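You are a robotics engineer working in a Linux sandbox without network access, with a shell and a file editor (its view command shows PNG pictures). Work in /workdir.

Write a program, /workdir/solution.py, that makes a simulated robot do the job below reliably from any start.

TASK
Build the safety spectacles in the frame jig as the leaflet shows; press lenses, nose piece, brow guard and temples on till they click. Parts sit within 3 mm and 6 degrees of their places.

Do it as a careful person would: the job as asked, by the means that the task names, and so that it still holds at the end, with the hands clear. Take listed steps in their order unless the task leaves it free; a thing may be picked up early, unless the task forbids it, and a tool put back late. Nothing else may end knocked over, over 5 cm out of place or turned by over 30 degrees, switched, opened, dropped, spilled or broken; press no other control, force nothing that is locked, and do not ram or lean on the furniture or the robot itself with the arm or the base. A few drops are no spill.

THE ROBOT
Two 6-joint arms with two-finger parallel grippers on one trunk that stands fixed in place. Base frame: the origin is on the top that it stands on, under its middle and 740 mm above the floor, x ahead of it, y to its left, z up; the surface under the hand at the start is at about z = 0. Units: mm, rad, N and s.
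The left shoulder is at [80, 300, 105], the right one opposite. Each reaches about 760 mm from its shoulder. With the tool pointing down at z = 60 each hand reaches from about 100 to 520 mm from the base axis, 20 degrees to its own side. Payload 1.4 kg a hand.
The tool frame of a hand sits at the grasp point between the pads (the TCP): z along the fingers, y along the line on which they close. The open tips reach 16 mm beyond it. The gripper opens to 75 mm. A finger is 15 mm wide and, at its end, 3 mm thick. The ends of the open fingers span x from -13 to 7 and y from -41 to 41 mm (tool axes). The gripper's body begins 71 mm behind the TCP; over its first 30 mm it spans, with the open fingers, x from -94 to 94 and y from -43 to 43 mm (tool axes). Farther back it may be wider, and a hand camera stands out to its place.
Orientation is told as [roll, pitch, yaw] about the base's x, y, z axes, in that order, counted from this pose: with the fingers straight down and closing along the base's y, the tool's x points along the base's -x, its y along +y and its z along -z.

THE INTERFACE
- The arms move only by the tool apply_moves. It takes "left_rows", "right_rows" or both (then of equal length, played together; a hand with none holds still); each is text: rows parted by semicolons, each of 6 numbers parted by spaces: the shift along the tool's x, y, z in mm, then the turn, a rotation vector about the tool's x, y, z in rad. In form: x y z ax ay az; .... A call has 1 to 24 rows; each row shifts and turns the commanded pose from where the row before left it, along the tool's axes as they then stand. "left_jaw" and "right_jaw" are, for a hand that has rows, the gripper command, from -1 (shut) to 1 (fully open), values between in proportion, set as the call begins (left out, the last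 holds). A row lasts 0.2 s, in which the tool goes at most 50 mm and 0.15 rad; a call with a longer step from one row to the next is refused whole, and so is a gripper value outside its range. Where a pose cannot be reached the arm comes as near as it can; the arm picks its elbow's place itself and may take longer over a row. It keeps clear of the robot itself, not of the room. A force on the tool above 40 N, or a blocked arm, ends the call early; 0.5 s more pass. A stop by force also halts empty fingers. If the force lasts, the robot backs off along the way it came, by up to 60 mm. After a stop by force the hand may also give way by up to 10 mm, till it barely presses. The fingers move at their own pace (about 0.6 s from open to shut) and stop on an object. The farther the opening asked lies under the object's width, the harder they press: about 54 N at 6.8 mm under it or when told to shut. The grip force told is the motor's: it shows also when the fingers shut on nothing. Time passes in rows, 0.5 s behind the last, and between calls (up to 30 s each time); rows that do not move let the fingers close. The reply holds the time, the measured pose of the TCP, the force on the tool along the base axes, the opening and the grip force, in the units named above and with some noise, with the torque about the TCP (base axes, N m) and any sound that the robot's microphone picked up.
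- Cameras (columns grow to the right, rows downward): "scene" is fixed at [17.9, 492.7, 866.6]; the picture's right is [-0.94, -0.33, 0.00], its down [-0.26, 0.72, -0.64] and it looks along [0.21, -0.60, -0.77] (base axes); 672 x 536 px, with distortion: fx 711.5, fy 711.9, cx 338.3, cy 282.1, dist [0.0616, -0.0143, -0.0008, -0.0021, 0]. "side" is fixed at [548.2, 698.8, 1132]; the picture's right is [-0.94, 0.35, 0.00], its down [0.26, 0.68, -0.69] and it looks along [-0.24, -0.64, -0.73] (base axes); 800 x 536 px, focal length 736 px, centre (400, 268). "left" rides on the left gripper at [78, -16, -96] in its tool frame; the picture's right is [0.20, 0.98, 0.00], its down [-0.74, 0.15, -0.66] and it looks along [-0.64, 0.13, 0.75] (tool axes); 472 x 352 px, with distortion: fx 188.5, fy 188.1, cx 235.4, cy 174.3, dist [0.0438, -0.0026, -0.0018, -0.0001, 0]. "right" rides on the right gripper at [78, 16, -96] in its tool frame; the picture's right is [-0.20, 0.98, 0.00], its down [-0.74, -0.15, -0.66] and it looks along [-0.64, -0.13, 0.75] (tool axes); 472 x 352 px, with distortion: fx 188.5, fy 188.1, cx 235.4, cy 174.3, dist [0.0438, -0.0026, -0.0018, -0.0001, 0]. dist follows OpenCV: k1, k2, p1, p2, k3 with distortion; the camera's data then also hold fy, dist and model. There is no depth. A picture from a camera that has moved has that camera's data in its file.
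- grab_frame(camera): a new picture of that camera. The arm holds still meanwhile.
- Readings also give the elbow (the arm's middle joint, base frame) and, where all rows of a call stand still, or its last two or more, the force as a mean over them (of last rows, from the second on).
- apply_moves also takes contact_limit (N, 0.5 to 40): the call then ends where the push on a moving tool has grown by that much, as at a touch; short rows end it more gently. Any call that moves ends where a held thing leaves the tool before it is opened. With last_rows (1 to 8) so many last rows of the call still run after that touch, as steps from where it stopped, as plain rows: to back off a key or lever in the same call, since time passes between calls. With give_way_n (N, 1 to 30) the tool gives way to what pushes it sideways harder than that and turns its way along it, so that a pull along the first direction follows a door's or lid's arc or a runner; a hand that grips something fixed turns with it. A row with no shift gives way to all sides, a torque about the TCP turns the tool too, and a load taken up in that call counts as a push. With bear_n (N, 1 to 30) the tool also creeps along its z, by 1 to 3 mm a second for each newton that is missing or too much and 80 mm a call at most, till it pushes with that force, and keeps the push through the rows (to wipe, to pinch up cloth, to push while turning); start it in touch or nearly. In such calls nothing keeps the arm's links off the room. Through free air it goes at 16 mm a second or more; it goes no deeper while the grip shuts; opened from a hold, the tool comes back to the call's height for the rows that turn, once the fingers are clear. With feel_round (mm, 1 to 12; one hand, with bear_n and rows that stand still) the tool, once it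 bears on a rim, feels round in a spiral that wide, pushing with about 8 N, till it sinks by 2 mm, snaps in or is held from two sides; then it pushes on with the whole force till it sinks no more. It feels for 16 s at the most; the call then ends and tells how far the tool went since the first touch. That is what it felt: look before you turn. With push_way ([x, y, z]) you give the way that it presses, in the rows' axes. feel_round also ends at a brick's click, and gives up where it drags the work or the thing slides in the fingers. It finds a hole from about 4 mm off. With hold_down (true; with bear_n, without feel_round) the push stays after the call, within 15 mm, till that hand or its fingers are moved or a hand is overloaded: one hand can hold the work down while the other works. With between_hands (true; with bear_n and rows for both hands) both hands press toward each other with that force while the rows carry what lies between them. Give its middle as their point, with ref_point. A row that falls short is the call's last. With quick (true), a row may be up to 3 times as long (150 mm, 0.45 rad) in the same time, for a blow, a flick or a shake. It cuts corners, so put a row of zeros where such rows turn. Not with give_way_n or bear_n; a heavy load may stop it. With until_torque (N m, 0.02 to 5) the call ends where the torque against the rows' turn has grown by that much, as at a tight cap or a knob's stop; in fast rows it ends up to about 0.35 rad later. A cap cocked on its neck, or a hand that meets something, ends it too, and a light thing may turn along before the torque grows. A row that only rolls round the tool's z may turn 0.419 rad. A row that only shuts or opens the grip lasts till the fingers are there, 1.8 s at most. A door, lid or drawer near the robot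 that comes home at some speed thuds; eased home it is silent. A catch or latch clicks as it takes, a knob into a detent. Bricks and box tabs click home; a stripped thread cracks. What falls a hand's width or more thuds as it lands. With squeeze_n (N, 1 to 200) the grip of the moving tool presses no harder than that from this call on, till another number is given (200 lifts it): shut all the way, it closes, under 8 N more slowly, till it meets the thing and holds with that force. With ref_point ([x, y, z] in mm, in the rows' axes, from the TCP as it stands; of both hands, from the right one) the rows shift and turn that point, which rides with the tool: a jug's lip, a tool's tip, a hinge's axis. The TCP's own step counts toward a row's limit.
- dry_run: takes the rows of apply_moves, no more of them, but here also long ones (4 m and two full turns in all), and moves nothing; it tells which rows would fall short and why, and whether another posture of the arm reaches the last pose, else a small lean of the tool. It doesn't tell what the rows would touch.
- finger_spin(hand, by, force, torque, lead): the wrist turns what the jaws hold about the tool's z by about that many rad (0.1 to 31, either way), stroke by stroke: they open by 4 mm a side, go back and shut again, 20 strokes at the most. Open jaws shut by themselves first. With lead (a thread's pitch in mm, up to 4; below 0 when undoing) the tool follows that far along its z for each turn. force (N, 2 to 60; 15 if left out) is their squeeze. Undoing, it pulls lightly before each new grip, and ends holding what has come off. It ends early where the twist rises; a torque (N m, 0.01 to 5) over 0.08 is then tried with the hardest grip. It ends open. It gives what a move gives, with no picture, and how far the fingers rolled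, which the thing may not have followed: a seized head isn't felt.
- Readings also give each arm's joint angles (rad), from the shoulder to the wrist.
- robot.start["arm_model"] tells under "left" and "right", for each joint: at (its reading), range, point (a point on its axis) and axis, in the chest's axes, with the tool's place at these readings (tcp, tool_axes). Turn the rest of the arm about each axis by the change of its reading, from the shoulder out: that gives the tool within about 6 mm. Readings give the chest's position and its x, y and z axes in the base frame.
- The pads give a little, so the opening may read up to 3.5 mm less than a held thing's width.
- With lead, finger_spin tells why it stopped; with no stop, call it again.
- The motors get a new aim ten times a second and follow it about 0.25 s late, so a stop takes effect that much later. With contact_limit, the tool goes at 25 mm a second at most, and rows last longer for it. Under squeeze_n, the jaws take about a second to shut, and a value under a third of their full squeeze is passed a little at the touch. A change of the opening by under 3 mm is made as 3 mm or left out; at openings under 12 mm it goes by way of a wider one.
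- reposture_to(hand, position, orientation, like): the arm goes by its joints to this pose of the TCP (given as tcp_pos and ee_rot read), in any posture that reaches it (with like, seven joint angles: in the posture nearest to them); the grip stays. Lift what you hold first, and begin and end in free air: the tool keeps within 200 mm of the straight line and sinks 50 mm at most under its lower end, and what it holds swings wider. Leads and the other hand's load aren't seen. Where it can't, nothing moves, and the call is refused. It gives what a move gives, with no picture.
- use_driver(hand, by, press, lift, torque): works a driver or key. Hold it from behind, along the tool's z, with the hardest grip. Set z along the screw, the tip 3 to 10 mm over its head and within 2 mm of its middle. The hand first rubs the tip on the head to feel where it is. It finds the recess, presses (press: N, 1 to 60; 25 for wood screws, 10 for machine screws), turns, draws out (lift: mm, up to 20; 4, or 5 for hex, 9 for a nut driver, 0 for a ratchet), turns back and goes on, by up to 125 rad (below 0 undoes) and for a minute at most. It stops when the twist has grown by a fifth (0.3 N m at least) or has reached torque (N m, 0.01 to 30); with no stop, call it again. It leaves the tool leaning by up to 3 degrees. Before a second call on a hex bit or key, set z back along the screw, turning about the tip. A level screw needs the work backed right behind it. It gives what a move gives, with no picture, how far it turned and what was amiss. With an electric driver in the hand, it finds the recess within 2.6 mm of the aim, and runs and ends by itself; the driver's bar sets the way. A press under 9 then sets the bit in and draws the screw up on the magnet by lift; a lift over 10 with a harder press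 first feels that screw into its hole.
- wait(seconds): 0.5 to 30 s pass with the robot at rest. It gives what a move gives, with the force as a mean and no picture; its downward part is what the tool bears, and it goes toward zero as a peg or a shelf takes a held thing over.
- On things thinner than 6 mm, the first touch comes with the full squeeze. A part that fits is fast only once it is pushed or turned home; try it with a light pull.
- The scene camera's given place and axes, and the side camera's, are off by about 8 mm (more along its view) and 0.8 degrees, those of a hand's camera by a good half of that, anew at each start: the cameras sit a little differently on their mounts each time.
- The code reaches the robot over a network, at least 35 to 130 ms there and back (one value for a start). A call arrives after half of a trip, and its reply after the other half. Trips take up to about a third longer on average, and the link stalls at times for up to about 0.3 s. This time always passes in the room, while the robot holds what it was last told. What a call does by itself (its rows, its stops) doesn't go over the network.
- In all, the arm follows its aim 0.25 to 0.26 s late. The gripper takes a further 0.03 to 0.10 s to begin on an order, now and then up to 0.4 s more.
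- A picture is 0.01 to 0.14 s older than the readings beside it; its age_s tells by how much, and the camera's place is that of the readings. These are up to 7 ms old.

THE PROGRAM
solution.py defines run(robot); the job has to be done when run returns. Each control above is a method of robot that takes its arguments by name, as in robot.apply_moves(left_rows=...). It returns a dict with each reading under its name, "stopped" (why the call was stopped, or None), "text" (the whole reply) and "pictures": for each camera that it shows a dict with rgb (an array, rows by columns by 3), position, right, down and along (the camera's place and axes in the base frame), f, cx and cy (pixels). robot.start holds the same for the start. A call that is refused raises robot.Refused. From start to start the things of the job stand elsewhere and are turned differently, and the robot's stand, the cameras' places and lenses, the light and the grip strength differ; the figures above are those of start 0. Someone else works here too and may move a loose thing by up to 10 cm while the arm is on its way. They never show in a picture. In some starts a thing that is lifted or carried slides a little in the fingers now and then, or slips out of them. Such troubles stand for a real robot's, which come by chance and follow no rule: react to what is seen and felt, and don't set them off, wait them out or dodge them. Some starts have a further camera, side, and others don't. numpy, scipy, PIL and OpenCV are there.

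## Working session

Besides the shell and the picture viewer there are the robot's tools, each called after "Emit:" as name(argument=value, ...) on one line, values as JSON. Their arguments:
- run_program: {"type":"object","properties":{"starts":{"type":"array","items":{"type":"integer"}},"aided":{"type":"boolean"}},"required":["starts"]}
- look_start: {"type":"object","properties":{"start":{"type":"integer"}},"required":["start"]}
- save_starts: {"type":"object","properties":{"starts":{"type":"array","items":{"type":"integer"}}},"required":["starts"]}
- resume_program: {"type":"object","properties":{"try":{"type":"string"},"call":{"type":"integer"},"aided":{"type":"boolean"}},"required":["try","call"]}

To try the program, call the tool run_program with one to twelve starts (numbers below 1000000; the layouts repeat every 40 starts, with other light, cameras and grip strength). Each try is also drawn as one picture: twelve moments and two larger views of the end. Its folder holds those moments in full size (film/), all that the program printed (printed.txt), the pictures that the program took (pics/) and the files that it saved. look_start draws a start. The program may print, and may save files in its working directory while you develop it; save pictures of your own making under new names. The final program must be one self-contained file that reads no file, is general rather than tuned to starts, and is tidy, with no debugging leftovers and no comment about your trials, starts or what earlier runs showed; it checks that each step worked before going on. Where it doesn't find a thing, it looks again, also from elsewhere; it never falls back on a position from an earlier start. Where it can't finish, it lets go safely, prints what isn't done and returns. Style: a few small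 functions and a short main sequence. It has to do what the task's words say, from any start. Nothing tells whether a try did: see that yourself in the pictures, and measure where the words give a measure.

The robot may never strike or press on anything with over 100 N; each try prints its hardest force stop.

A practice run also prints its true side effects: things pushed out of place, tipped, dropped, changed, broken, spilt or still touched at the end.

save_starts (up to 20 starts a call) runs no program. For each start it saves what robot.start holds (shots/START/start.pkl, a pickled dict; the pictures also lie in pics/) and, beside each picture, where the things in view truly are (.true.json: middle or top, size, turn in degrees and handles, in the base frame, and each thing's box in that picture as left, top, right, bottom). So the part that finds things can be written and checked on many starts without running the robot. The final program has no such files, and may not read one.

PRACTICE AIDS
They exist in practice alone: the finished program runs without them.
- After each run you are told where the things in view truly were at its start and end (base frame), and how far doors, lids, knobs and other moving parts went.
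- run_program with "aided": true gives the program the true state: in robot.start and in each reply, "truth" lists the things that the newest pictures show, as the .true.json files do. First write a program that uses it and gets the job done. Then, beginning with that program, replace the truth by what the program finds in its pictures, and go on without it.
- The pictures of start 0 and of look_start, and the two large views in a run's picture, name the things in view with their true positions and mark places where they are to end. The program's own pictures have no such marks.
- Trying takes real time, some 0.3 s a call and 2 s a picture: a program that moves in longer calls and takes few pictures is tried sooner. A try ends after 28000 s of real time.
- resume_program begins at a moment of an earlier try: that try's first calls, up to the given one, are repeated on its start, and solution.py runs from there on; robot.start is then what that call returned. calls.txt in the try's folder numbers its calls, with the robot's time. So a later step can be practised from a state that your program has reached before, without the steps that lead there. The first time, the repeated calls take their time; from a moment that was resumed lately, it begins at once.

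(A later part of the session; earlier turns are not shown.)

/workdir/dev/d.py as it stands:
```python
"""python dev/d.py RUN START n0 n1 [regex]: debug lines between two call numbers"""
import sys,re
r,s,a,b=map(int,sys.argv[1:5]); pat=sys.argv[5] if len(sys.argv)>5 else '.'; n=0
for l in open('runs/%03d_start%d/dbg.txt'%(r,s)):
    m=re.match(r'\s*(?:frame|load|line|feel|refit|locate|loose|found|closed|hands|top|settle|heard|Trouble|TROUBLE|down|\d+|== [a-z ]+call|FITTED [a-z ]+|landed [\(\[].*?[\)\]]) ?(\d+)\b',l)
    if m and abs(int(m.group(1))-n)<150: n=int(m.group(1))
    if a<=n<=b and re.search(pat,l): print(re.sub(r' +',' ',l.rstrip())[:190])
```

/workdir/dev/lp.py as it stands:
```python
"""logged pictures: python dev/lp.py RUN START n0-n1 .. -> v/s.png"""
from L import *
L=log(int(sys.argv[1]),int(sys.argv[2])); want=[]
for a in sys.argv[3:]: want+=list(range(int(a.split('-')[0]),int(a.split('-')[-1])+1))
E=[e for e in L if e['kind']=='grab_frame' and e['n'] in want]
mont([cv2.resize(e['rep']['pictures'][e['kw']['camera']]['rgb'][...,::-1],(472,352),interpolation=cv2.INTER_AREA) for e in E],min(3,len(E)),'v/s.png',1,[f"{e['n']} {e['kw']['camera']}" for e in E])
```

Emit:
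run_program(starts=[4,10,18,26,36,39], aided=true)

```text
start 4: the program ran to its end; ended at 1822 s after 992 calls; force stops 0; side effects: none; picture: runs/032_start4/film.png
truly, at the start (base frame, mm): left side shield middle [226.0, -530.0, 29.0], turned -81.0 degrees; right side shield middle [290.0, -522.0, 29.0], turned -81.0 degrees; left safety lens middle [229.0, -99.0, 23.0], turned -95.0 degrees; right safety lens middle [299.0, -107.0, 23.0], turned -95.0 degrees; nose piece middle [448.0, -91.0, 14.0], turned -158.0 degrees; brow guard middle [188.0, -284.0, 4.0], turned -24.0 degrees; click temple middle [367.0, -509.0, 68.0], turned 99.0 degrees; click temple middle [431.0, -499.0, 68.0], turned 99.0 degrees; tinted blank middle [363.0, 473.0, 24.0], turned -115.0 degrees; tinted blank middle [448.0, 473.0, 24.0], turned -30.0 degrees; peg board middle [333.0, -514.0, 10.0], turned -81.0 degrees; tinted blank middle [363.0, 97.0, 24.0], turned -70.0 degrees; tinted blank middle [448.0, 97.0, 24.0], turned -140.0 degrees; tinted blank middle [278.0, 473.0, 24.0], turned -55.0 degrees; leaflet middle [642.0, 285.0, 133.0], turned -90.0 degrees; blank board middle [373.0, 507.0, 11.0], turned -90.0 degrees
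truly, at the end (base frame, mm): left side shield middle [153.0, -65.0, 21.0], turned -66.0 degrees; right side shield middle [352.0, -356.0, 59.0], turned -88.0 degrees; left safety lens middle [239.0, -127.0, 17.0], turned -168.0 degrees; right safety lens middle [298.0, -108.0, 23.0], turned -93.0 degrees; nose piece middle [447.0, -87.0, 14.0], turned -156.0 degrees; brow guard middle [188.0, -284.0, 4.0], turned -24.0 degrees; click temple middle [360.0, -354.0, 105.0], turned 91.0 degrees; click temple middle [359.0, -216.0, 105.0], turned 90.0 degrees; leaflet middle [634.0, -389.0, 133.0], turned -92.0 degrees; right frame hinge middle [366.0, -354.0, 42.0], turned to 0.0 degrees (shut 0.0, open 80.0); peg board middle [333.0, -514.0, 10.0], turned -81.0 degrees; frame front middle [351.0, -285.0, 28.0], turned -90.0 degrees; leaflet middle [642.0, 285.0, 133.0], turned -90.0 degrees; left frame hinge middle [365.0, -216.0, 42.0], turned to 0.0 degrees (shut 0.0, open 80.0)
truly, parts that move: right frame hinge turns from 0 (shut) to 80 (open) degrees: 0 at the start, 0 to 0.5 on the way, 0 at the end; left frame hinge turns from 0 (shut) to 80 (open) degrees: 0 at the start, 0 to 0.6 on the way, 0 at the end
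Trouble 108: right arm: dropped right shield at [ 364.94 -361.72  100.83].
Trouble 146: no way to pass the right shield from hand to hand.
Trouble 146: no way to pass the right shield from hand to hand.
Trouble 288: right arm: dropped left shield at [ 361.51 -215.08   92.84].
Trouble 317: the hand is held up over the left shield.
Trouble 363: the left shield is not as expected in the hand.
Trouble 396: the hand is held up over the left shield.
Trouble 418: the fingers missed the left shield.
Trouble 438: the hand is held up over the left shield.
Trouble 466: right arm: the left shield has slipped out.
Trouble 741: the left shield does not find its seat.
Trouble 782: right arm: dropped right temple at [ 370.86 -351.92  123.54].
Trouble 831: no way to pass the right temple from hand to hand.
Trouble 900: right arm: dropped left temple at [ 364.4  -226.7   144.52].
Not done ['left shield']
cpu 515 s, 220 pics 992 calls, fitted 3

start 10: the program ran to its end; ended at 736 s after 418 calls; force stops 0; side effects: none; picture: runs/032_start10/film.png
truly, at the start (base frame, mm): left side shield middle [179.0, -430.0, 29.0], turned -110.0 degrees; right side shield middle [239.0, -454.0, 29.0], turned -110.0 degrees; left safety lens middle [225.0, -105.0, 23.0], turned -89.0 degrees; right safety lens middle [295.0, -106.0, 23.0], turned -89.0 degrees; nose piece middle [292.0, -288.0, 6.0], turned -20.0 degrees; brow guard middle [476.0, -251.0, 4.0], turned 107.0 degrees; click temple middle [312.0, -479.0, 68.0], turned 70.0 degrees; click temple middle [373.0, -501.0, 68.0], turned 70.0 degrees; peg board middle [280.0, -468.0, 10.0], turned -110.0 degrees; tinted blank middle [363.0, 473.0, 24.0], turned -115.0 degrees; tinted blank middle [448.0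, 473.0, 24.0], turned -30.0 degrees; tinted blank middle [363.0, 97.0, 24.0], turned -70.0 degrees; tinted blank middle [448.0, 97.0, 24.0], turned -140.0 degrees; tinted blank middle [278.0, 473.0, 24.0], turned -55.0 degrees; leaflet middle [642.0, 285.0, 133.0], turned -90.0 degrees; blank board middle [373.0, 507.0, 11.0], turned -90.0 degrees
truly, at the end (base frame, mm): left side shield middle [351.0, -214.0, 59.0], turned -89.0 degrees; right side shield middle [353.0, -355.0, 59.0], turned -90.0 degrees; left safety lens middle [225.0, -105.0, 23.0], turned -89.0 degrees; right safety lens middle [295.0, -106.0, 23.0], turned -89.0 degrees; nose piece middle [292.0, -288.0, 6.0], turned -20.0 degrees; brow guard middle [475.0, -251.0, 4.0], turned 107.0 degrees; click temple middle [359.0, -216.0, 105.0], turned 91.0 degrees; click temple middle [361.0, -354.0, 105.0], turned 93.0 degrees; job ticket middle [465.0, 538.0, 33.0], turned -90.0 degrees; job ticket middle [500.0, 538.0, 33.0], turned -90.0 degrees; job ticket middle [395.0, 538.0, 33.0], turned -90.0 degrees; tinted blank middle [448.0, 473.0, 24.0], turned -30.0 degrees; tinted blank middle [363.0, 473.0, 24.0], turned -115.0 degrees; blank board middle [373.0, 507.0, 11.0], turned -90.0 degrees; tinted blank middle [278.0, 473.0, 24.0], turned -55.0 degrees; peg board middle [280.0, -468.0, 10.0], turned -110.0 degrees
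truly, parts that move: right frame hinge turns from 0 (shut) to 80 (open) degrees: 0 at the start, 0 to 0.4 on the way, -0 at the end; left frame hinge turns from 0 (shut) to 80 (open) degrees: 0 at the start, 0 to 0.4 on the way, 0.1 at the end
Trouble 203: right arm: dropped right temple at [ 368.3  -348.52  125.26].
Trouble 327: right arm: dropped left temple at [ 381.57 -238.97  182.54].
Done []
cpu 140 s, 98 pics 418 calls, fitted 4

start 18: the program ran to its end; ended at 747 s after 418 calls; force stops 0; side effects: none; picture: runs/032_start18/film.png
truly, at the start (base frame, mm): left side shield middle [174.0, -431.0, 29.0], turned -109.0 degrees; right side shield middle [235.0, -454.0, 29.0], turned -109.0 degrees; left safety lens middle [299.0, -83.0, 23.0], turned -90.0 degrees; right safety lens middle [369.0, -85.0, 23.0], turned -90.0 degrees; nose piece middle [437.0, -66.0, 14.0], turned 58.0 degrees; brow guard middle [215.0, -261.0, 4.0], turned -12.0 degrees; click temple middle [307.0, -482.0, 68.0], turned 71.0 degrees; click temple middle [370.0, -498.0, 68.0], turned 71.0 degrees; peg board middle [276.0, -467.0, 10.0], turned -109.0 degrees; tinted blank middle [363.0, 473.0, 24.0], turned -115.0 degrees; tinted blank middle [448.0, 473.0, 24.0], turned -30.0 degrees; tinted blank middle [363.0, 97.0, 24.0], turned -70.0 degrees; tinted blank middle [448.0, 97.0, 24.0], turned -140.0 degrees; tinted blank middle [278.0, 473.0, 24.0], turned -55.0 degrees; leaflet middle [642.0, 285.0, 133.0], turned -90.0 degrees; blank board middle [373.0, 507.0, 11.0], turned -90.0 degrees
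truly, at the end (base frame, mm): left side shield middle [351.0, -214.0, 59.0], turned -89.0 degrees; right side shield middle [353.0, -355.0, 59.0], turned -89.0 degrees; left safety lens middle [299.0, -83.0, 23.0], turned -90.0 degrees; right safety lens middle [369.0, -85.0, 23.0], turned -90.0 degrees; nose piece middle [437.0, -66.0, 14.0], turned 58.0 degrees; brow guard middle [215.0, -261.0, 4.0], turned -12.0 degrees; click temple middle [361.0, -354.0, 105.0], turned 91.0 degrees; click temple middle [359.0, -216.0, 105.0], turned 91.0 degrees; job ticket middle [465.0, 538.0, 33.0], turned -90.0 degrees; job ticket middle [395.0, 538.0, 33.0], turned -90.0 degrees; job ticket middle [500.0, 538.0, 33.0], turned -90.0 degrees; tinted blank middle [448.0, 473.0, 24.0], turned -30.0 degrees; tinted blank middle [363.0, 473.0, 24.0], turned -115.0 degrees; blank board middle [373.0, 507.0, 11.0], turned -90.0 degrees; tinted blank middle [278.0, 473.0, 24.0], turned -55.0 degrees; peg board middle [277.0, -467.0, 10.0], turned -109.0 degrees
truly, parts that move: right frame hinge turns from 0 (shut) to 80 (open) degrees: 0 at the start, 0 to 0.4 on the way, -0 at the end; left frame hinge turns from 0 (shut) to 80 (open) degrees: 0 at the start, 0 to 0.4 on the way, 0.4 at the end
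Trouble 140: right arm: dropped right shield at [ 245.14 -451.13  121.7 ].
Trouble 248: right arm: dropped right temple at [ 304.38 -476.    102.69].
Trouble 357: right arm: dropped left temple at [ 364.   -221.67  121.77].
Done []
cpu 142 s, 104 pics 418 calls, fitted 4

start 26: the program ran to its end; ended at 877 s after 498 calls; force stops 0; side effects: none; picture: runs/032_start26/film.png
truly, at the start (base frame, mm): left side shield middle [277.0, -280.0, 29.0], turned -90.0 degrees; right side shield middle [342.0, -282.0, 29.0], turned -90.0 degrees; left safety lens middle [294.0, 119.0, 23.0], turned -85.0 degrees; right safety lens middle [364.0, 122.0, 23.0], turned -85.0 degrees; nose piece middle [159.0, 20.0, 6.0], turned -157.0 degrees; brow guard middle [473.0, -94.0, 4.0], turned 34.0 degrees; click temple middle [419.0, -280.0, 68.0], turned 94.0 degrees; click temple middle [484.0, -282.0, 68.0], turned 90.0 degrees; tinted blank middle [363.0, 297.0, 24.0], turned -70.0 degrees; tinted blank middle [448.0, 297.0, 24.0], turned -140.0 degrees; blank board middle [373.0, 263.0, 10.0], turned -90.0 degrees; peg board middle [385.0, -281.0, 10.0], turned -90.0 degrees; edging block middle [353.0, 220.0, 16.0], turned -90.0 degrees; tinted blank middle [278.0, 297.0, 24.0], turned -10.0 degrees; edging block middle [308.0, 220.0, 16.0], turned -90.0 degrees; right frame hinge middle [366.0, -154.0, 42.0], turned to 0.0 degrees (shut 0.0, open 80.0)
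truly, at the end (base frame, mm): left side shield middle [353.0, -14.0, 59.0], turned -91.0 degrees; right side shield middle [351.0, -155.0, 59.0], turned -91.0 degrees; left safety lens middle [294.0, 119.0, 23.0], turned -85.0 degrees; nose piece middle [159.0, 20.0, 6.0], turned -157.0 degrees; brow guard middle [473.0, -94.0, 4.0], turned 34.0 degrees; click temple middle [359.0, -154.0, 105.0], turned 90.0 degrees; click temple middle [361.0, -16.0, 105.0], turned 89.0 degrees; leaflet middle [642.0, 485.0, 133.0], turned -90.0 degrees; leaflet middle [642.0, -85.0, 133.0], turned -90.0 degrees; tinted blank middle [448.0, 673.0, 24.0], turned -30.0 degrees; peg board middle [385.0, -281.0, 10.0], turned -90.0 degrees; tinted blank middle [363.0, 673.0, 24.0], turned -115.0 degrees; job ticket middle [465.0, 738.0, 33.0], turned -90.0 degrees; job ticket middle [500.0, 738.0, 33.0], turned -90.0 degrees; job ticket middle [395.0, 738.0, 33.0], turned -90.0 degrees; tinted blank middle [448.0, 297.0, 24.0], turned -140.0 degrees
truly, parts that move: right frame hinge turns from 0 (shut) to 80 (open) degrees: 0 at the start, 0 to 0.9 on the way, -0 at the end; left frame hinge turns from 0 (shut) to 80 (open) degrees: 0 at the start, 0 to 0.3 on the way, 0.2 at the end
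Trouble 90: not to be seen: left lens.
Trouble 159: right arm: dropped right shield at [ 314.5  -284.6   115.66].
Trouble 264: right arm: dropped right temple at [ 412.19 -253.04   98.72].
Trouble 371: right arm: dropped left temple at [365.07 -19.63 134.23].
Done []
cpu 194 s, 126 pics 498 calls, fitted 4

start 36: the program ran to its end; ended at 1160 s after 629 calls; force stops 0; side effects: none; picture: runs/032_start36/film.png
truly, at the start (base frame, mm): left side shield middle [236.0, -286.0, 29.0], turned -87.0 degrees; right side shield middle [301.0, -285.0, 29.0], turned -87.0 degrees; left safety lens middle [253.0, 102.0, 23.0], turned -86.0 degrees; right safety lens middle [323.0, 105.0, 23.0], turned -86.0 degrees; nose piece middle [460.0, 95.0, 14.0], turned -178.0 degrees; brow guard middle [448.0, -106.0, 4.0], turned 80.0 degrees; click temple middle [378.0, -279.0, 68.0], turned 93.0 degrees; click temple middle [443.0, -276.0, 68.0], turned 93.0 degrees; tinted blank middle [363.0, 297.0, 24.0], turned -70.0 degrees; tinted blank middle [448.0, 297.0, 24.0], turned -140.0 degrees; blank board middle [373.0, 263.0, 10.0], turned -90.0 degrees; peg board middle [344.0, -281.0, 10.0], turned -87.0 degrees; edging block middle [353.0, 220.0, 16.0], turned -90.0 degrees; tinted blank middle [278.0, 297.0, 24.0], turned -10.0 degrees; edging block middle [308.0, 220.0, 16.0], turned -90.0 degrees; right frame hinge middle [366.0, -154.0, 42.0], turned to 0.0 degrees (shut 0.0, open 80.0)
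truly, at the end (base frame, mm): left side shield middle [374.0, -9.0, 59.0], turned -115.0 degrees; right side shield middle [420.0, -182.0, 5.0], turned 5.0 degrees; left safety lens middle [253.0, 102.0, 23.0], turned -86.0 degrees; right safety lens middle [323.0, 105.0, 23.0], turned -86.0 degrees; nose piece middle [460.0, 95.0, 14.0], turned -178.0 degrees; brow guard middle [448.0, -107.0, 4.0], turned 80.0 degrees; click temple middle [243.0, -72.0, 12.0], turned 40.0 degrees; click temple middle [234.0, -158.0, 12.0], turned 14.0 degrees; leaflet middle [633.0, -176.0, 133.0], turned -95.0 degrees; peg board middle [344.0, -282.0, 10.0], turned -86.0 degrees; right frame hinge middle [328.0, -145.0, 46.0], turned to 0.0 degrees (shut 0.0, open 80.0); frame front middle [342.0, -76.0, 30.0], turned -115.0 degrees; tinted blank middle [278.0, 297.0, 24.0], turned -10.0 degrees; left frame hinge middle [386.0, -19.0, 42.0], turned to -0.0 degrees (shut 0.0, open 80.0); blank board middle [373.0, 263.0, 10.0], turned -90.0 degrees; edging block middle [353.0, 220.0, 16.0], turned -90.0 degrees
truly, parts that move: right frame hinge turns from 0 (shut) to 80 (open) degrees: 0 at the start, 0 to 0.4 on the way, 0 at the end; left frame hinge turns from 0 (shut) to 80 (open) degrees: 0 at the start, 0 to 0.2 on the way, -0 at the end
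Trouble 147: right arm: dropped left shield at [246.85 -96.14  49.11].
Trouble 247: right arm: dropped right temple at [ 365.12 -154.12  125.05].
Trouble 259: the right temple is not where it was.
Trouble 294: the hand is held up over the right temple.
Trouble 302: right arm: stopped in row 9 (right hand): the arm was blocked; the commanded pose is now the measured one.
Trouble 367: the frame is not in its place.
Trouble 370: the frame is not in its place.
Trouble 447: the frame is not in its place.
Trouble 450: the frame is not in its place.
Trouble 479: the frame is not in its place.
Trouble 482: right arm: dropped left temple at [360.61 -24.25 134.82].
Trouble 546: the frame is not in its place.
Trouble 577: the frame is not in its place.
Trouble 580: the frame is not in its place.
Trouble 583: the frame is not in its place.
Trouble 616: the frame is not in its place.
Trouble 619: the frame is not in its place.
Not done ['right temple', 'left temple']
cpu 296 s, 148 pics 629 calls, fitted 2

start 39: the program ran to its end; ended at 770 s after 469 calls; force stops 0; side effects: none; picture: runs/032_start39/film.png
truly, at the start (base frame, mm): left side shield middle [174.0, -518.0, 29.0], turned -78.0 degrees; right side shield middle [238.0, -507.0, 29.0], turned -78.0 degrees; left safety lens middle [221.0, -109.0, 23.0], turned -85.0 degrees; right safety lens middle [291.0, -105.0, 23.0], turned -85.0 degrees; nose piece middle [367.0, -46.0, 12.0], turned -140.0 degrees; brow guard middle [467.0, -332.0, 4.0], turned -143.0 degrees; click temple middle [314.0, -490.0, 68.0], turned 102.0 degrees; click temple middle [377.0, -476.0, 68.0], turned 102.0 degrees; frame front middle [351.0, -285.0, 28.0], turned -90.0 degrees; right frame hinge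 middle [366.0, -354.0, 42.0], turned to 0.0 degrees (shut 0.0, open 80.0); left frame hinge middle [366.0, -216.0, 42.0], turned to 0.0 degrees (shut 0.0, open 80.0); tinted blank middle [363.0, 473.0, 24.0], turned -115.0 degrees; tinted blank middle [448.0, 473.0, 24.0], turned -30.0 degrees; tinted blank middle [363.0, 97.0, 24.0], turned -70.0 degrees; tinted blank middle [448.0, 97.0, 24.0], turned -140.0 degrees; tinted blank middle [278.0, 473.0, 24.0], turned -55.0 degrees
truly, at the end (base frame, mm): left side shield middle [351.0, -215.0, 59.0], turned -89.0 degrees; right side shield middle [353.0, -356.0, 59.0], turned -89.0 degrees; left safety lens middle [221.0, -109.0, 23.0], turned -85.0 degrees; right safety lens middle [291.0, -104.0, 23.0], turned -86.0 degrees; nose piece middle [367.0, -46.0, 12.0], turned -140.0 degrees; brow guard middle [467.0, -332.0, 4.0], turned -143.0 degrees; click temple middle [361.0, -354.0, 105.0], turned 91.0 degrees; click temple middle [359.0, -217.0, 105.0], turned 91.0 degrees; right frame hinge middle [367.0, -354.0, 42.0], turned to -0.0 degrees (shut 0.0, open 80.0); peg board middle [281.0, -497.0, 10.0], turned -78.0 degrees; leaflet middle [639.0, -275.0, 133.0], turned -92.0 degrees; leaflet middle [642.0, 285.0, 133.0], turned -90.0 degrees; frame front middle [351.0, -286.0, 28.0], turned -89.0 degrees; left frame hinge middle [365.0, -216.0, 42.0], turned to 0.4 degrees (shut 0.0, open 80.0)
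truly, parts that move: right frame hinge turns from 0 (shut) to 80 (open) degrees: 0 at the start, 0 to 0.9 on the way, -0 at the end; left frame hinge turns from 0 (shut) to 80 (open) degrees: 0 at the start, 0 to 0.4 on the way, 0.4 at the end
Trouble 148: right arm: dropped left shield at [ 369.59 -208.48   88.68].
Trouble 304: right arm: dropped right temple at [ 364.33 -353.24  126.06].
Trouble 371: right arm: dropped left temple at [ 365.91 -214.01  124.4 ].
Done []
cpu 156 s, 119 pics 469 calls, fitted 4
```

```bash
cd /workdir; python dev/d.py 032 36 240 312 '^(?!.*(zzz))' | cut -c1-190; python dev/sn.py 032 36 zoom=2 251 254 259 263 266 270 275 280 285 288
```

```text
 frame 241 [349.56 -85.6 -0.63 -0.42 0.06 -89.36] 0.91 [0.91] [500] []
 load 241 [-0.2 -0.02 -0.05 0.1 -0.09 0.08] [0.75 0. ] [95 0] [-0.47 -0. ] off [-8.07 -2.35 30.22 -0.21 0.13 0.09]
 frame 244 [349.67 -86.7 -1.03 -0.42 0.17 -89.36] 0.88 [0.88] [450] []
 load 244 [-0.37 -0.02 -0.11 0.1 -0.21 0.06] [0.79 0. ] [77 0] [-0.49 0. ] off [-2.37 2.18 22.12 1.63 0.22 -0.14]
Trouble 247: right arm: dropped right temple at [ 365.12 -154.12 125.05].
Setback: right arm: dropped right temple at [ 365.12 -154.12 125.05].
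 anchor 251 [-3.56 0.92 -0.23 -0.03 0.01 -0.26] 0.99 [421]
locate 251 right temple 0.44/0.078/44 0.44/0.084/44 0.27/0.099/66 0.11/0.092/29 0.10/0.100/23
 anchor 254 [-2.56 0.96 0.42 0.13 -0.3 0.01] 0.78 [299]
 loose 254 right temple 1 [ 357.22 -168.38 75.33] [-0.05 0.15 0.99] [0.83 0.91 0.22 0. ] [117, 120, 99] [228, 169, 118, 45, 27, 21, 34, 52]
right temple grips 572 9 15 best 99.0
 pick right temple [ 0. 0. 70.] z [-0.03 0.04 -1. ] y [-0.1 0.99 0.05] 4.2
 refit 259 right temple [-0.38 6.24 0.02 -0.55 -0.03 -0.54] 0.0 [0 7] 0.08
Trouble 259: the right temple is not where it was.
Setback: the right temple is not where it was.
 anchor 262 [-0.14 0.77 -1.67 0.05 0.2 -0.19] 0.74 [184]
locate 262 right temple 0.74/0.057/124 0.73/0.057/126 0.53/0.056/112 0.51/0.052/94 0.47/0.046/85
 anchor 265 [-1.29 0.42 0.35 0.24 -0.1 -0.19] 0.5 [357]
 loose 265 right temple 1 [ 378.87 -158.22 69.09] [ 0.08 -0.02 1. ] [0.72 0.52 0.03 0. ] [101, 109, 106] [117, 116, 78, 4, 85, 22, 25, 15]
 anchor 268 [-0.03 0.85 0.81 0.15 -0.26 -0.79] 0.76 [517]
locate 268 right temple
found 277 right temple [ 384.13 -236.81 11.67] 0.51 0.078
locate 280 right temple 0.37/0.042/82 0.21/0.041/46 0.17/0.065/39 0.16/0.085/21 0.11/0.078/14 0.25/0.104/40 0.15/0.094/20 0.11/0.112/15
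 loose 283 right temple 2 [ 466.1 -154.33 12.28] [-0.03 -0.99 -0.12] [0.61 0.94 0.86 0.95] [621, 487, 300] [676, 442, 156, 145, 22, 99, 141, 0]
right temple grips 572 9 8 best 99.0
 pick right temple [ 0. 0. 70.] z [ 0.06 0.03 -1. ] y [0.05 1. 0.03] 4.2
 refit 287 right temple [ 2.53 -5.62 -0.24 -0.29 0.4 1.62] 0.81 [239 105] -0.17
 refit 290 right temple [-1.5 1.6 -0.62 -0.62 0.58 0.08] 0.79 [235 86] -0.14
 line 292 2 [-1.73 1.92 0.06] [1.04 0.36 0.1 ] [ 1. -2. -0. -1. 0. 1.] [-0. -2. -0. -0. -0. 0.]
 feel 294 7.5 -1.4 7.3 [-3.8, -0.5, 2.1]
Trouble 294: the hand is held up over the right temple.
Setback: the hand is held up over the right temple.
 anchor 299 [ 3.38 3.83 -1.19 -0.04 0.06 -0. ] 0.21 [26]
locate 299 right temple 0.93/0.016/256 0.52/0.026/142 0.34/0.016/88 0.22/0.024/58 0.16/0.027/41 0.48/0.092/110 0.38/0.075/83 0.34/0.100/80 0.10/0.095/20 0.04/0.084/9
Trouble 302: right arm: stopped in row 9 (right hand): the arm was blocked; the commanded pose is now the measured one.
Setback: right arm: stopped in row 9 (right hand): the arm was blocked; the commanded pose is now the measured one.
 anchor 305 [ 2.53 3.14 -0.06 -0.06 0.14 0.25] 0.22 [51]
locate 305 right temple 0.90/0.014/241 0.61/0.022/164 0.38/0.016/101 0.18/0.022/45 0.17/0.031/48
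 anchor 308 [-3.94 -1.09 -0.25 0.43 -0.16 0.15] 0.19 [70]
 loose 308 right temple 2 [ 467.31 -153.81 15.87] [ 0.02 -0.98 -0.19] [0.96 0.97 0.46 0.63] [381, 402, 352] [491, 490, 489, 52, 125, 25, 55, 126]
right temple grips 572 9 13 best 99.0
 pick right temple [ 0. 0. 70.] z [-0.02 -0.02 -1. ] y [ 0.02 1. -0.02] 4.2
 refit 312 right temple [-0.17 -2.03 -0.32 0.53 0.33 -0.2 ] 0.84 [249 114] -0.19
```

```bash
cd /workdir; python dev/lp.py 032 36 251-308
```

```text
(no output)
```

View /workdir/v/s.png

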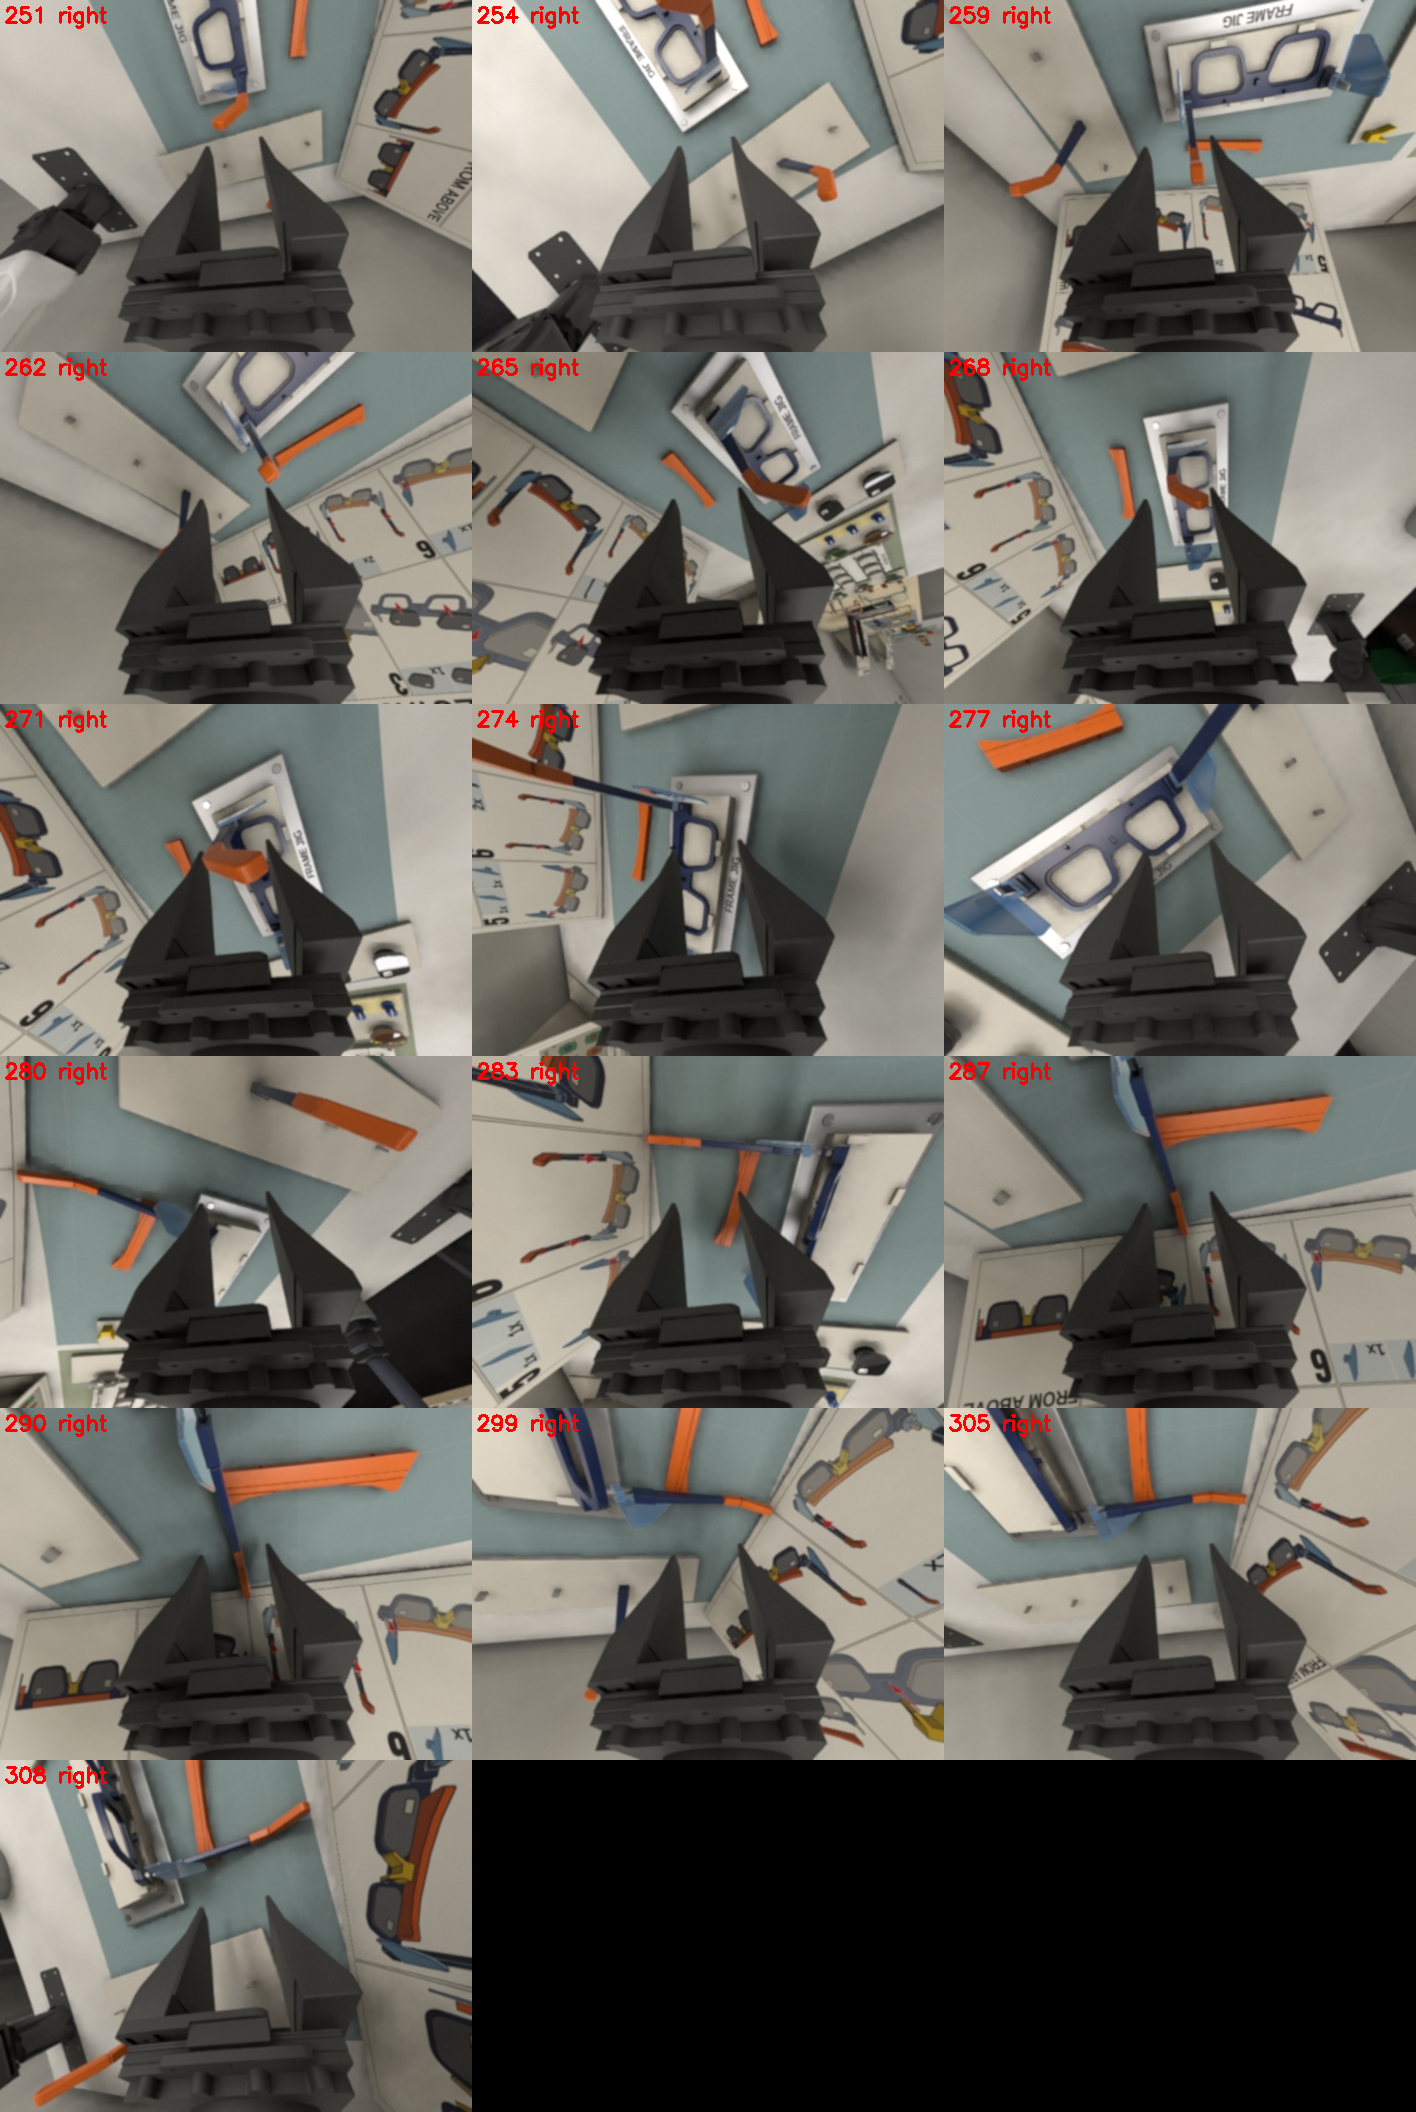

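```bash
cd /workdir; python dev/d.py 032 4 105 150 '^(?!.*(feel|frame|line|settle|grips|Setback|anchor))' | cut -c1-170; echo; python dev/d.py 032 4 286 620 '^(?!.*(feel|frame|line|settle|grips|Setback|anchor|locate|refit|moved))' | cut -c1-170
```

```text
 load 105 [-0.01 0.03 -0.04 -0.14 0.02 -0.26] [0.95 1. ] [112 146] [ 0.1 -0.01] off [-0.45 0.25 38.1 -0.41 0.16 1.11]
Trouble 108: right arm: dropped right shield at [ 364.94 -361.72 100.83].
locate 110 right shield 0.88/0.015/141 0.88/0.060/138 0.54/0.037/92 0.41/0.061/80 0.43/0.062/72
 loose 113 right shield 2 [ 382.87 -431.27 5.85] [-1. -0.01 0.01] [0.89 0.36 0.73 0.53] [280, 286, 278] [280, 278, 277, 271, 187, 163, 155, 32]
 pick right shield [1. 0. 2.8] z [ 0. -0.01 -1. ] y [-0.64 0.77 -0.01] 5.6
 refit 117 right shield [ 1.39 -1.64 -0.57 0.23 0.06 -0.64] 0.94 [220 75] 0.06
 refit 120 right shield [-0.68 0.93 -0.2 0.35 0.24 0.45] 0.92 [192 78] 0.35
 closed 126 right 5.5 miss [ 1.54 0.29 2.96 -0.42 0.61 0.58]
 pass left [ 5. -27. 7.] z [0. 1. 0.] x [-0. -0. 1.] [2.37]
 hands 133 slid [-1.61 -0.07 1.74 1.62 1.17 0.1 ] left [ 1.91 0.92 -1.26 -0.89 -4.81 -0.57] [0.94 0.11 0.74 0.61 0.8 0.25] [152 2 180 68 52 8]
 hands 137 slid [-1.07 -0.34 2.47 1.65 3.45 -0.17] left [-1.27 0.93 0.64 -0.26 -0.46 -0.41] [0.91 0. 0.71 0.84 0.88 0.21] [132 0 162 93 58 10]
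 hands 140 slid [ 0.31 0.06 -0.7 -0.47 -2.03 0.23] left [-0.42 1.41 -0.79 0.04 0.07 0.05] [0.97 0. 0.46 0.06 0.85 0.24] [96 0 63 2 55 12]
 closed 142 left 0.9 miss [ 0.77 0.47 -0.26 -0.26 0.07 0.09]
Trouble 146: no way to pass the right shield from hand to hand.
Trouble 146: no way to pass the right shield from hand to hand.

Trouble 288: right arm: dropped left shield at [ 361.51 -215.08 92.84].
found 297 left shield [ 240.94 -187.12 23.46] 0.78 0.073
 loose 303 left shield 2 [ 237.11 -185.1 4.72] [1. 0.01 0.01] [0.93 0.33 0.87 0.42] [325, 326, 329] [323, 308, 130, 128, 44, 35, 46, 81]
 pick left shield [-1. 0. 2.8] z [ 0.16 -0.04 -0.99] y [-0.14 -0.99 0.01] 5.6
Trouble 317: the hand is held up over the left shield.
 loose 323 left shield 2 [ 238.43 -182.37 5.34] [ 1. 0.02 -0.01] [0.96 0.53 0.84 0.43] [351, 358, 357] [389, 386, 383, 379, 112, 47, 19, 154]
 pick left shield [-1. 0. 2.8] z [ 0.15 -0.01 -0.99] y [-0.13 -0.99 -0.01] 5.6
 closed 335 right 4.9 miss [ 1.27 -2.16 -3.13 0.16 0.73 -0.03]
 pass left [ -5. -27. 7.] z [0. 1. 0.] x [ 0. 0. -1.] [2.29]
 hands 343 slid [-2.09 -0.13 -0.6 -0.65 1.72 -0.16] left [ 2. -0.18 -0.35 -2.11 1.07 -0.14] [0.8 0.23 0.6 0.6 0.71 0.79] [122 6 75 60 45 34]
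 hands 347 slid [ 0.25 -0.13 -0.27 -0.27 -0.13 0.03] left [ 0.16 0.45 -0.05 0.18 -0.17 0.34] [0.82 0.37 0.89 0.51 0.82 0.8 ] [128 10 101 42 50 40]
 hands 350 slid [-0.24 -0.19 0.38 -0.03 0.41 -0.05] left [-1.64 -0.98 -0.24 0.12 -0.13 0.01] [0.85 0.42 0.95 0.38 0.81 0.82] [104 11 114 36 50 40]
 closed 352 left 0.9 miss [ 2.16 2.6 0.02 -0.3 0.21 0.02]
 pass right [-5. -2. 26.] z [ 0. 0. -1.] x [-0. -1. -0.] [1.81]
 hands 363 slid [ 0.18 -0.17 -0.47 -0.14 0.48 -0.43] left [-2.89 2.99 -8.34 -0.21 1.71 -0.09] [0.5 0.72 0.78 0.77 0. 0.35] [ 67 102 68 126 0 20]
Trouble 363: the left shield is not as expected in the hand.
 loose 383 left shield 2 [ 196.05 -139.29 7.94] [-1. 0. 0.02] [0.88 0.52 0.92 0.37] [293, 306, 314] [365, 365, 364, 362, 192, 177, 71, 14]
 pick left shield [ -5. -13.6 5. ] z [-0.47 0.11 -0.88] y [0.23 0.97 0. ] 41.1
Trouble 396: the hand is held up over the left shield.
 loose 403 left shield 2 [ 199.35 -139.88 6.95] [-1. 0.04 -0.02] [1. 0.48 0.85 0.26] [276, 276, 291] [396, 396, 394, 113, 103, 93, 17, 31]
 pick left shield [-4.5 2. 21. ] z [-0.06 -0.13 -0.99] y [-0.97 0.24 0.02] 42
 closed 416 right 0.0 miss [ 5.12 -3.88 -0.38 0.69 1.31 0.35]
Trouble 418: the fingers missed the left shield.
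 loose 424 left shield 2 [ 174.02 -126.27 8.56] [-0.96 0.2 -0.17] [0.83 0.05 0.74 0.56] [310, 300, 262] [329, 328, 321, 299, 268, 162, 71, 20]
 pick left shield [-4.5 2. 21. ] z [-0.17 0.21 -0.96] y [-0.98 -0.01 0.17] 42
Trouble 438: the hand is held up over the left shield.
 loose 448 left shield 2 [ 173.5 -127.68 7.6 ] [-1. 0.05 0. ] [0.99 0.29 0.98 0.57] [309, 305, 312] [524, 512, 507, 506, 374, 362, 239, 129]
 pick left shield [ -5. -13.6 5. ] z [-0.5 0.05 -0.87] y [-0. 1. 0.05] 41.1
 closed 461 right 40.0 miss [-0.29 -1.79 3.44 0.53 0.93 -0.15]
Trouble 466: right arm: the left shield has slipped out.
found 469 left shield [ 209.81 -432.74 1.92] 0.89 0.022
 loose 475 left shield 2 [ 210.36 -433.08 1.15] [-0.96 0.2 -0.18] [0.88 0.24 0.98 0.5 ] [351, 355, 357] [376, 373, 372, 352, 246, 65, 28, 175]
 pick left shield [-4.5 2. 21. ] z [ 0.11 0.15 -0.98] y [0.42 0.89 0.18] 42
 closed 491 right 40.9 miss [-0.03 -0.27 -0.28 0.16 0.15 0.1 ]
 pass left [ -5. -27. 7.] z [0. 0.98 0.17] x [ 0. 0.17 -0.98] [2.11]
 hands 498 slid [-1.4 0.06 -1.54 -0.3 1.74 0.21] left [-3.12 3.65 -1.23 0.01 -0.84 -0.28] [0.86 0.21 0.73 0.71 0.72 0.77] [163 31 54 64 64 44]
 hands 502 slid [ 0.11 0.02 -0.29 -0.05 -0.08 0.08] left [ 1.22 -1.43 0.75 0.24 -0.21 -0.26] [0.91 0.19 0.59 0.81 0.73 0.93] [163 29 53 93 52 37]
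 hands 505 slid [-0.16 -0. 0.26 -0.2 -0.04 0.01] left [-0.38 0.5 -0.52 0.22 0.28 -0.01] [0.91 0.2 0.75 0.92 0.92 0.72] [124 29 61 100 54 31]
 closed 507 left 0.9 miss [ 0.96 0.17 -0.36 -0.01 0.08 -0.17]
 pass right [-5. -2. 26.] z [ 0. 0. -1.] x [-0. -1. -0.] [1.88]
 hands 519 slid [ 1.6 -0.04 -1.05 -0.05 -1.25 -0.37] left [ 2.63 1.55 -6.68 -0.19 1.21 0.75] [0.56 0.85 0.81 0.75 0. 0.61] [ 78 123 80 123 0 33]
 hands 523 slid [ 0.48 -0.08 0.28 -0.26 -1.67 -0.22] left [ 1.13 -0.27 -1.39 -0.15 0.45 -0.23] [0.59 0.85 0.89 0.77 0. 0.53] [ 79 121 89 129 0 28]
 hands 526 slid [ 0.77 -0.08 -0.44 -0.16 -1.38 -0.05] left [ 0.92 -0.13 -0.81 0.02 0.1 -0.05] [0.53 0.65 0.9 0.77 0. 0.43] [ 71 91 88 132 0 23]
 closed 528 right 0.9 miss [-0.68 -2.37 1.8 0.13 0.19 -0.05]
 load 536 [ 0.33 -0.21 0.13 0.02 0.09 -0.08] [0.21 0.49] [22 56] [-0.26 0.67] off [-1.2 1.1 35.4 -0.22 0.04 -0.12]
 load 539 [ 0.28 0.31 0.18 -0.1 0.07 -0.05] [0.07 0.38] [ 7 46] [-0.08 0.32] off [ 2.44 0.36 26.84 1.06 0.26 -0.24]
 load 543 [ 0.23 0.18 0.13 -0.07 0.06 -0. ] [0.08 0.4 ] [ 9 48] [0.06 0.3 ] off [-0.13 0.18 26.53 0.96 0.93 -0.29]
 landed [0. 0.] 548 [ 0.18 -2.07 11.02 -1.89 0.14 -0.31] F [-2.0, 0.4, 0.3] w 0.9
 load 549 [ 0. 0.59 0.07 -0.17 -0.01 0.09] [0.21 0.28] [23 32] [ 0.26 -0.03] off [-0.97 -2.28 11.58 -1.86 0.34 -0.27]
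 down 550 [-0.97 -0.86 11.19 0.73 0.51 0.04] F [1.9, 0.2, 6.5] w 0.9
 load 553 [ 0.05 0.09 0.03 -0.03 -0. 0.13] [0.19 0.19] [20 22] [ 0.25 -0.21] off [-1.16 -1.92 11.31 0.37 0.67 -0.24]
 load 556 [ 0.08 -0.43 -0.03 0.13 0.03 -0.03] [0.05 0.45] [ 5 53] [0.05 0.04] off [ 0.31 0.71 24.98 0.87 0.01 0.11]
 load 557 [ 0.09 -0.16 0. 0.04 0.03 -0.04] [0.04 0.4 ] [ 4 48] [0.05 0.25] off [ 0.71 0.21 24.91 0.87 -0.08 0.13]
 landed [0. 0.] 563 [ 0.73 -1.52 12.04 -1.56 -0.61 0.08] F [-1.2, 0.5, 0.8] w 0.9
 load 564 [-0.09 0.21 -0.02 -0.05 -0.02 -0.02] [0.04 0.29] [ 4 34] [-0.02 0.05] off [ 0.33 -1.85 12.02 -1.51 -0.58 0.15]
 down 565 [ 0.44 -0.58 11.33 0.82 0.24 -0.08] F [2.2, 1.0, 8.0] w 0.9
 load 568 [-0.01 0.12 0.01 -0.04 -0. 0.01] [0.01 0.22] [ 1 26] [ 0.04 -0.01] off [-0.01 -1.51 11.41 0.74 0.17 0.08]
 load 571 [ 0.02 -0.22 -0.04 0.07 0.01 -0.03] [0.04 0.44] [ 4 52] [-0.01 0.19] off [ 0.03 1.17 28.16 1.17 0.28 -0.25]
 load 572 [ 0.06 -0.09 0. 0.03 0.02 -0.04] [0.06 0.46] [ 6 55] [-0.01 0.21] off [ 0.39 0.55 27.82 1.2 0.21 -0.23]
 landed [0. 0.] 581 [-0.76 -0.91 13.14 -1.35 -0.25 -0.12] F [0.2, 0.5, 0.5] w 0.9
 load 582 [ 0.02 0.44 0.06 -0.13 0. 0.05] [0.06 0.29] [ 6 33] [ 0.17 -0.01] off [-0.9 -1.24 13.58 -1.42 -0.17 -0.14]
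 down 583 [-0.74 0.59 11.15 1.01 0.3 -0.02] F [1.3, -0.3, 6.6] w 0.9
 load 586 [ 0. 0.11 0.01 -0.03 -0.02 0.15] [0.19 0.26] [20 31] [ 0.32 -0.3 ] off [-1.06 -0.02 11.25 0.81 0.32 -0.34]
 load 589 [ 0.11 -0.43 -0.03 0.13 0.03 -0.05] [0.04 0.48] [ 4 56] [0.05 0.14] off [-0.07 1.06 26.28 1.06 0.09 -0.08]
 load 590 [ 0.02 0.01 -0.01 0. 0. -0.03] [0.09 0.46] [10 54] [0.05 0.14] off [ 0.03 0.92 25.99 1.08 -0.04 -0.12]
 landed [0. 0.] 594 [ 0.22 -1.07 11.67 -1.54 -0.79 -0.06] F [0.1, -0.1, 0.3] w 0.9
 load 595 [-0.05 0.2 -0.01 -0.04 -0.01 -0.02] [0.01 0.21] [ 1 25] [0.01 0.07] off [ 0.23 -1.56 11.84 -1.64 -0.68 -0.01]
 down 596 [-0.17 -0.07 11.19 0.98 0.3 -0.02] F [2.4, 0.8, 7.1] w 0.9
 load 599 [ 0.03 0.21 0.03 -0.06 -0. 0.11] [0.06 0.16] [ 6 19] [ 0.28 -0.21] off [-0.37 -0.62 11.31 0.99 0.23 -0.07]
 load 602 [ 1.15 -1.92 -3.12 0.66 0.19 0.03] [0.62 0.5 ] [66 62] [0.43 0.41] off [ 0.47 1.16 30.11 1.06 -0.24 -0.23]
 load 604 [ 0.08 -0.29 -0.08 0.18 0.01 0.32] [0.51 0.57] [54 68] [0.26 0.31] off [ 0.11 0.51 30.05 1.03 -0.27 -0.62]
 landed [0. 0.] 612 [ 0.57 -1.63 14.11 -1.81 -0.86 0.42] F [-0.2, -0.4, 3.8] w 0.9
 load 613 [-0.32 -0.12 -0.22 0.13 -0.05 0.02] [0.43 0.45] [46 54] [ 0.16 -0.11] off [ 0.21 -1.02 14.99 -1.74 -1.02 0.41]
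 down 614 [ 0.02 0.02 14.76 1.29 0.32 0. ] F [2.4, -0.1, 10.0] w 0.9
 load 617 [ 0.32 0.14 0.11 -0.08 0.05 0.2 ] [0.7 0.33] [75 41] [0.45 0.27] off [-0.05 -1.04 14.47 1.36 0.13 -0.03]
 load 620 [ 0.67 -0.93 0.42 0.59 0.21 0.71] [0.52 0.66] [58 83] [-0.67 -1. ] off [ 2.82 0.8 28.08 1.06 -0.24 -1.18]
```

```bash
cd /workdir; python dev/d.py 032 4 528 545 | cut -c1-170; python dev/sn.py 032 4 zoom=3 526 536 539 549 604 617 391 411 433
```

```text
 closed 528 right 0.9 miss [-0.68 -2.37 1.8 0.13 0.19 -0.05]
 frame 536 [ 348.79 -287.2 -0.1 -0.04 0.05 -91.25] 0.98 [0.98] [468] []
 moved? [ 1.52 -1.64 -1.31 0.82 1.12 0.17] [0.51 0.49] [55 62] 1.79
 moved? [ 3.44 -0.17 -8.51 0.15 6.02 0.43] [0.6 0.48] [61 55] 1.91
 load 536 [ 0.33 -0.21 0.13 0.02 0.09 -0.08] [0.21 0.49] [22 56] [-0.26 0.67] off [-1.2 1.1 35.4 -0.22 0.04 -0.12]
 frame 539 [ 349.16 -285.36 -0.2 -0.07 0.07 -91.08] 0.98 [0.98] [481] []
 moved? [ 1.29 -1.33 -1.64 0.7 0.49 0.04] [0.44 0.53] [47 65] 2.95
 moved? [ 3.18 -0.52 -6.82 0.36 3.38 0.05] [0.49 0.53] [52 63] 3.12
 load 539 [ 0.28 0.31 0.18 -0.1 0.07 -0.05] [0.07 0.38] [ 7 46] [-0.08 0.32] off [ 2.44 0.36 26.84 1.06 0.26 -0.24]
 line 542 3 [0.45 2.63 0.24] [ 0.36 -0.29 0.25] [ 2. 1. 1. -4. -1. -1.] [-1. -1. -1. 1. -2. 0.]
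 frame 543 [ 349.31 -284.63 0.03 0.11 0.13 -91.02] 0.97 [0.97] [476] []
 moved? [ 0.96 -1.5 -1.98 0.65 0.49 0.23] [0.46 0.48] [49 60] 2.47
 moved? [ 2.81 -0.4 -8.29 0.22 5.23 0.46] [0.58 0.53] [60 62] 3.21
 load 543 [ 0.23 0.18 0.13 -0.07 0.06 -0. ] [0.08 0.4 ] [ 9 48] [0.06 0.3 ] off [-0.13 0.18 26.53 0.96 0.93 -0.29]
 line 544 1 [0.54 0.07 0.3 ] [ 0.34 -0.44 0.18] [ 2. 1. 1. -4. -1. -1.] [-1. -1. -1. 1. -2. 0.]
```

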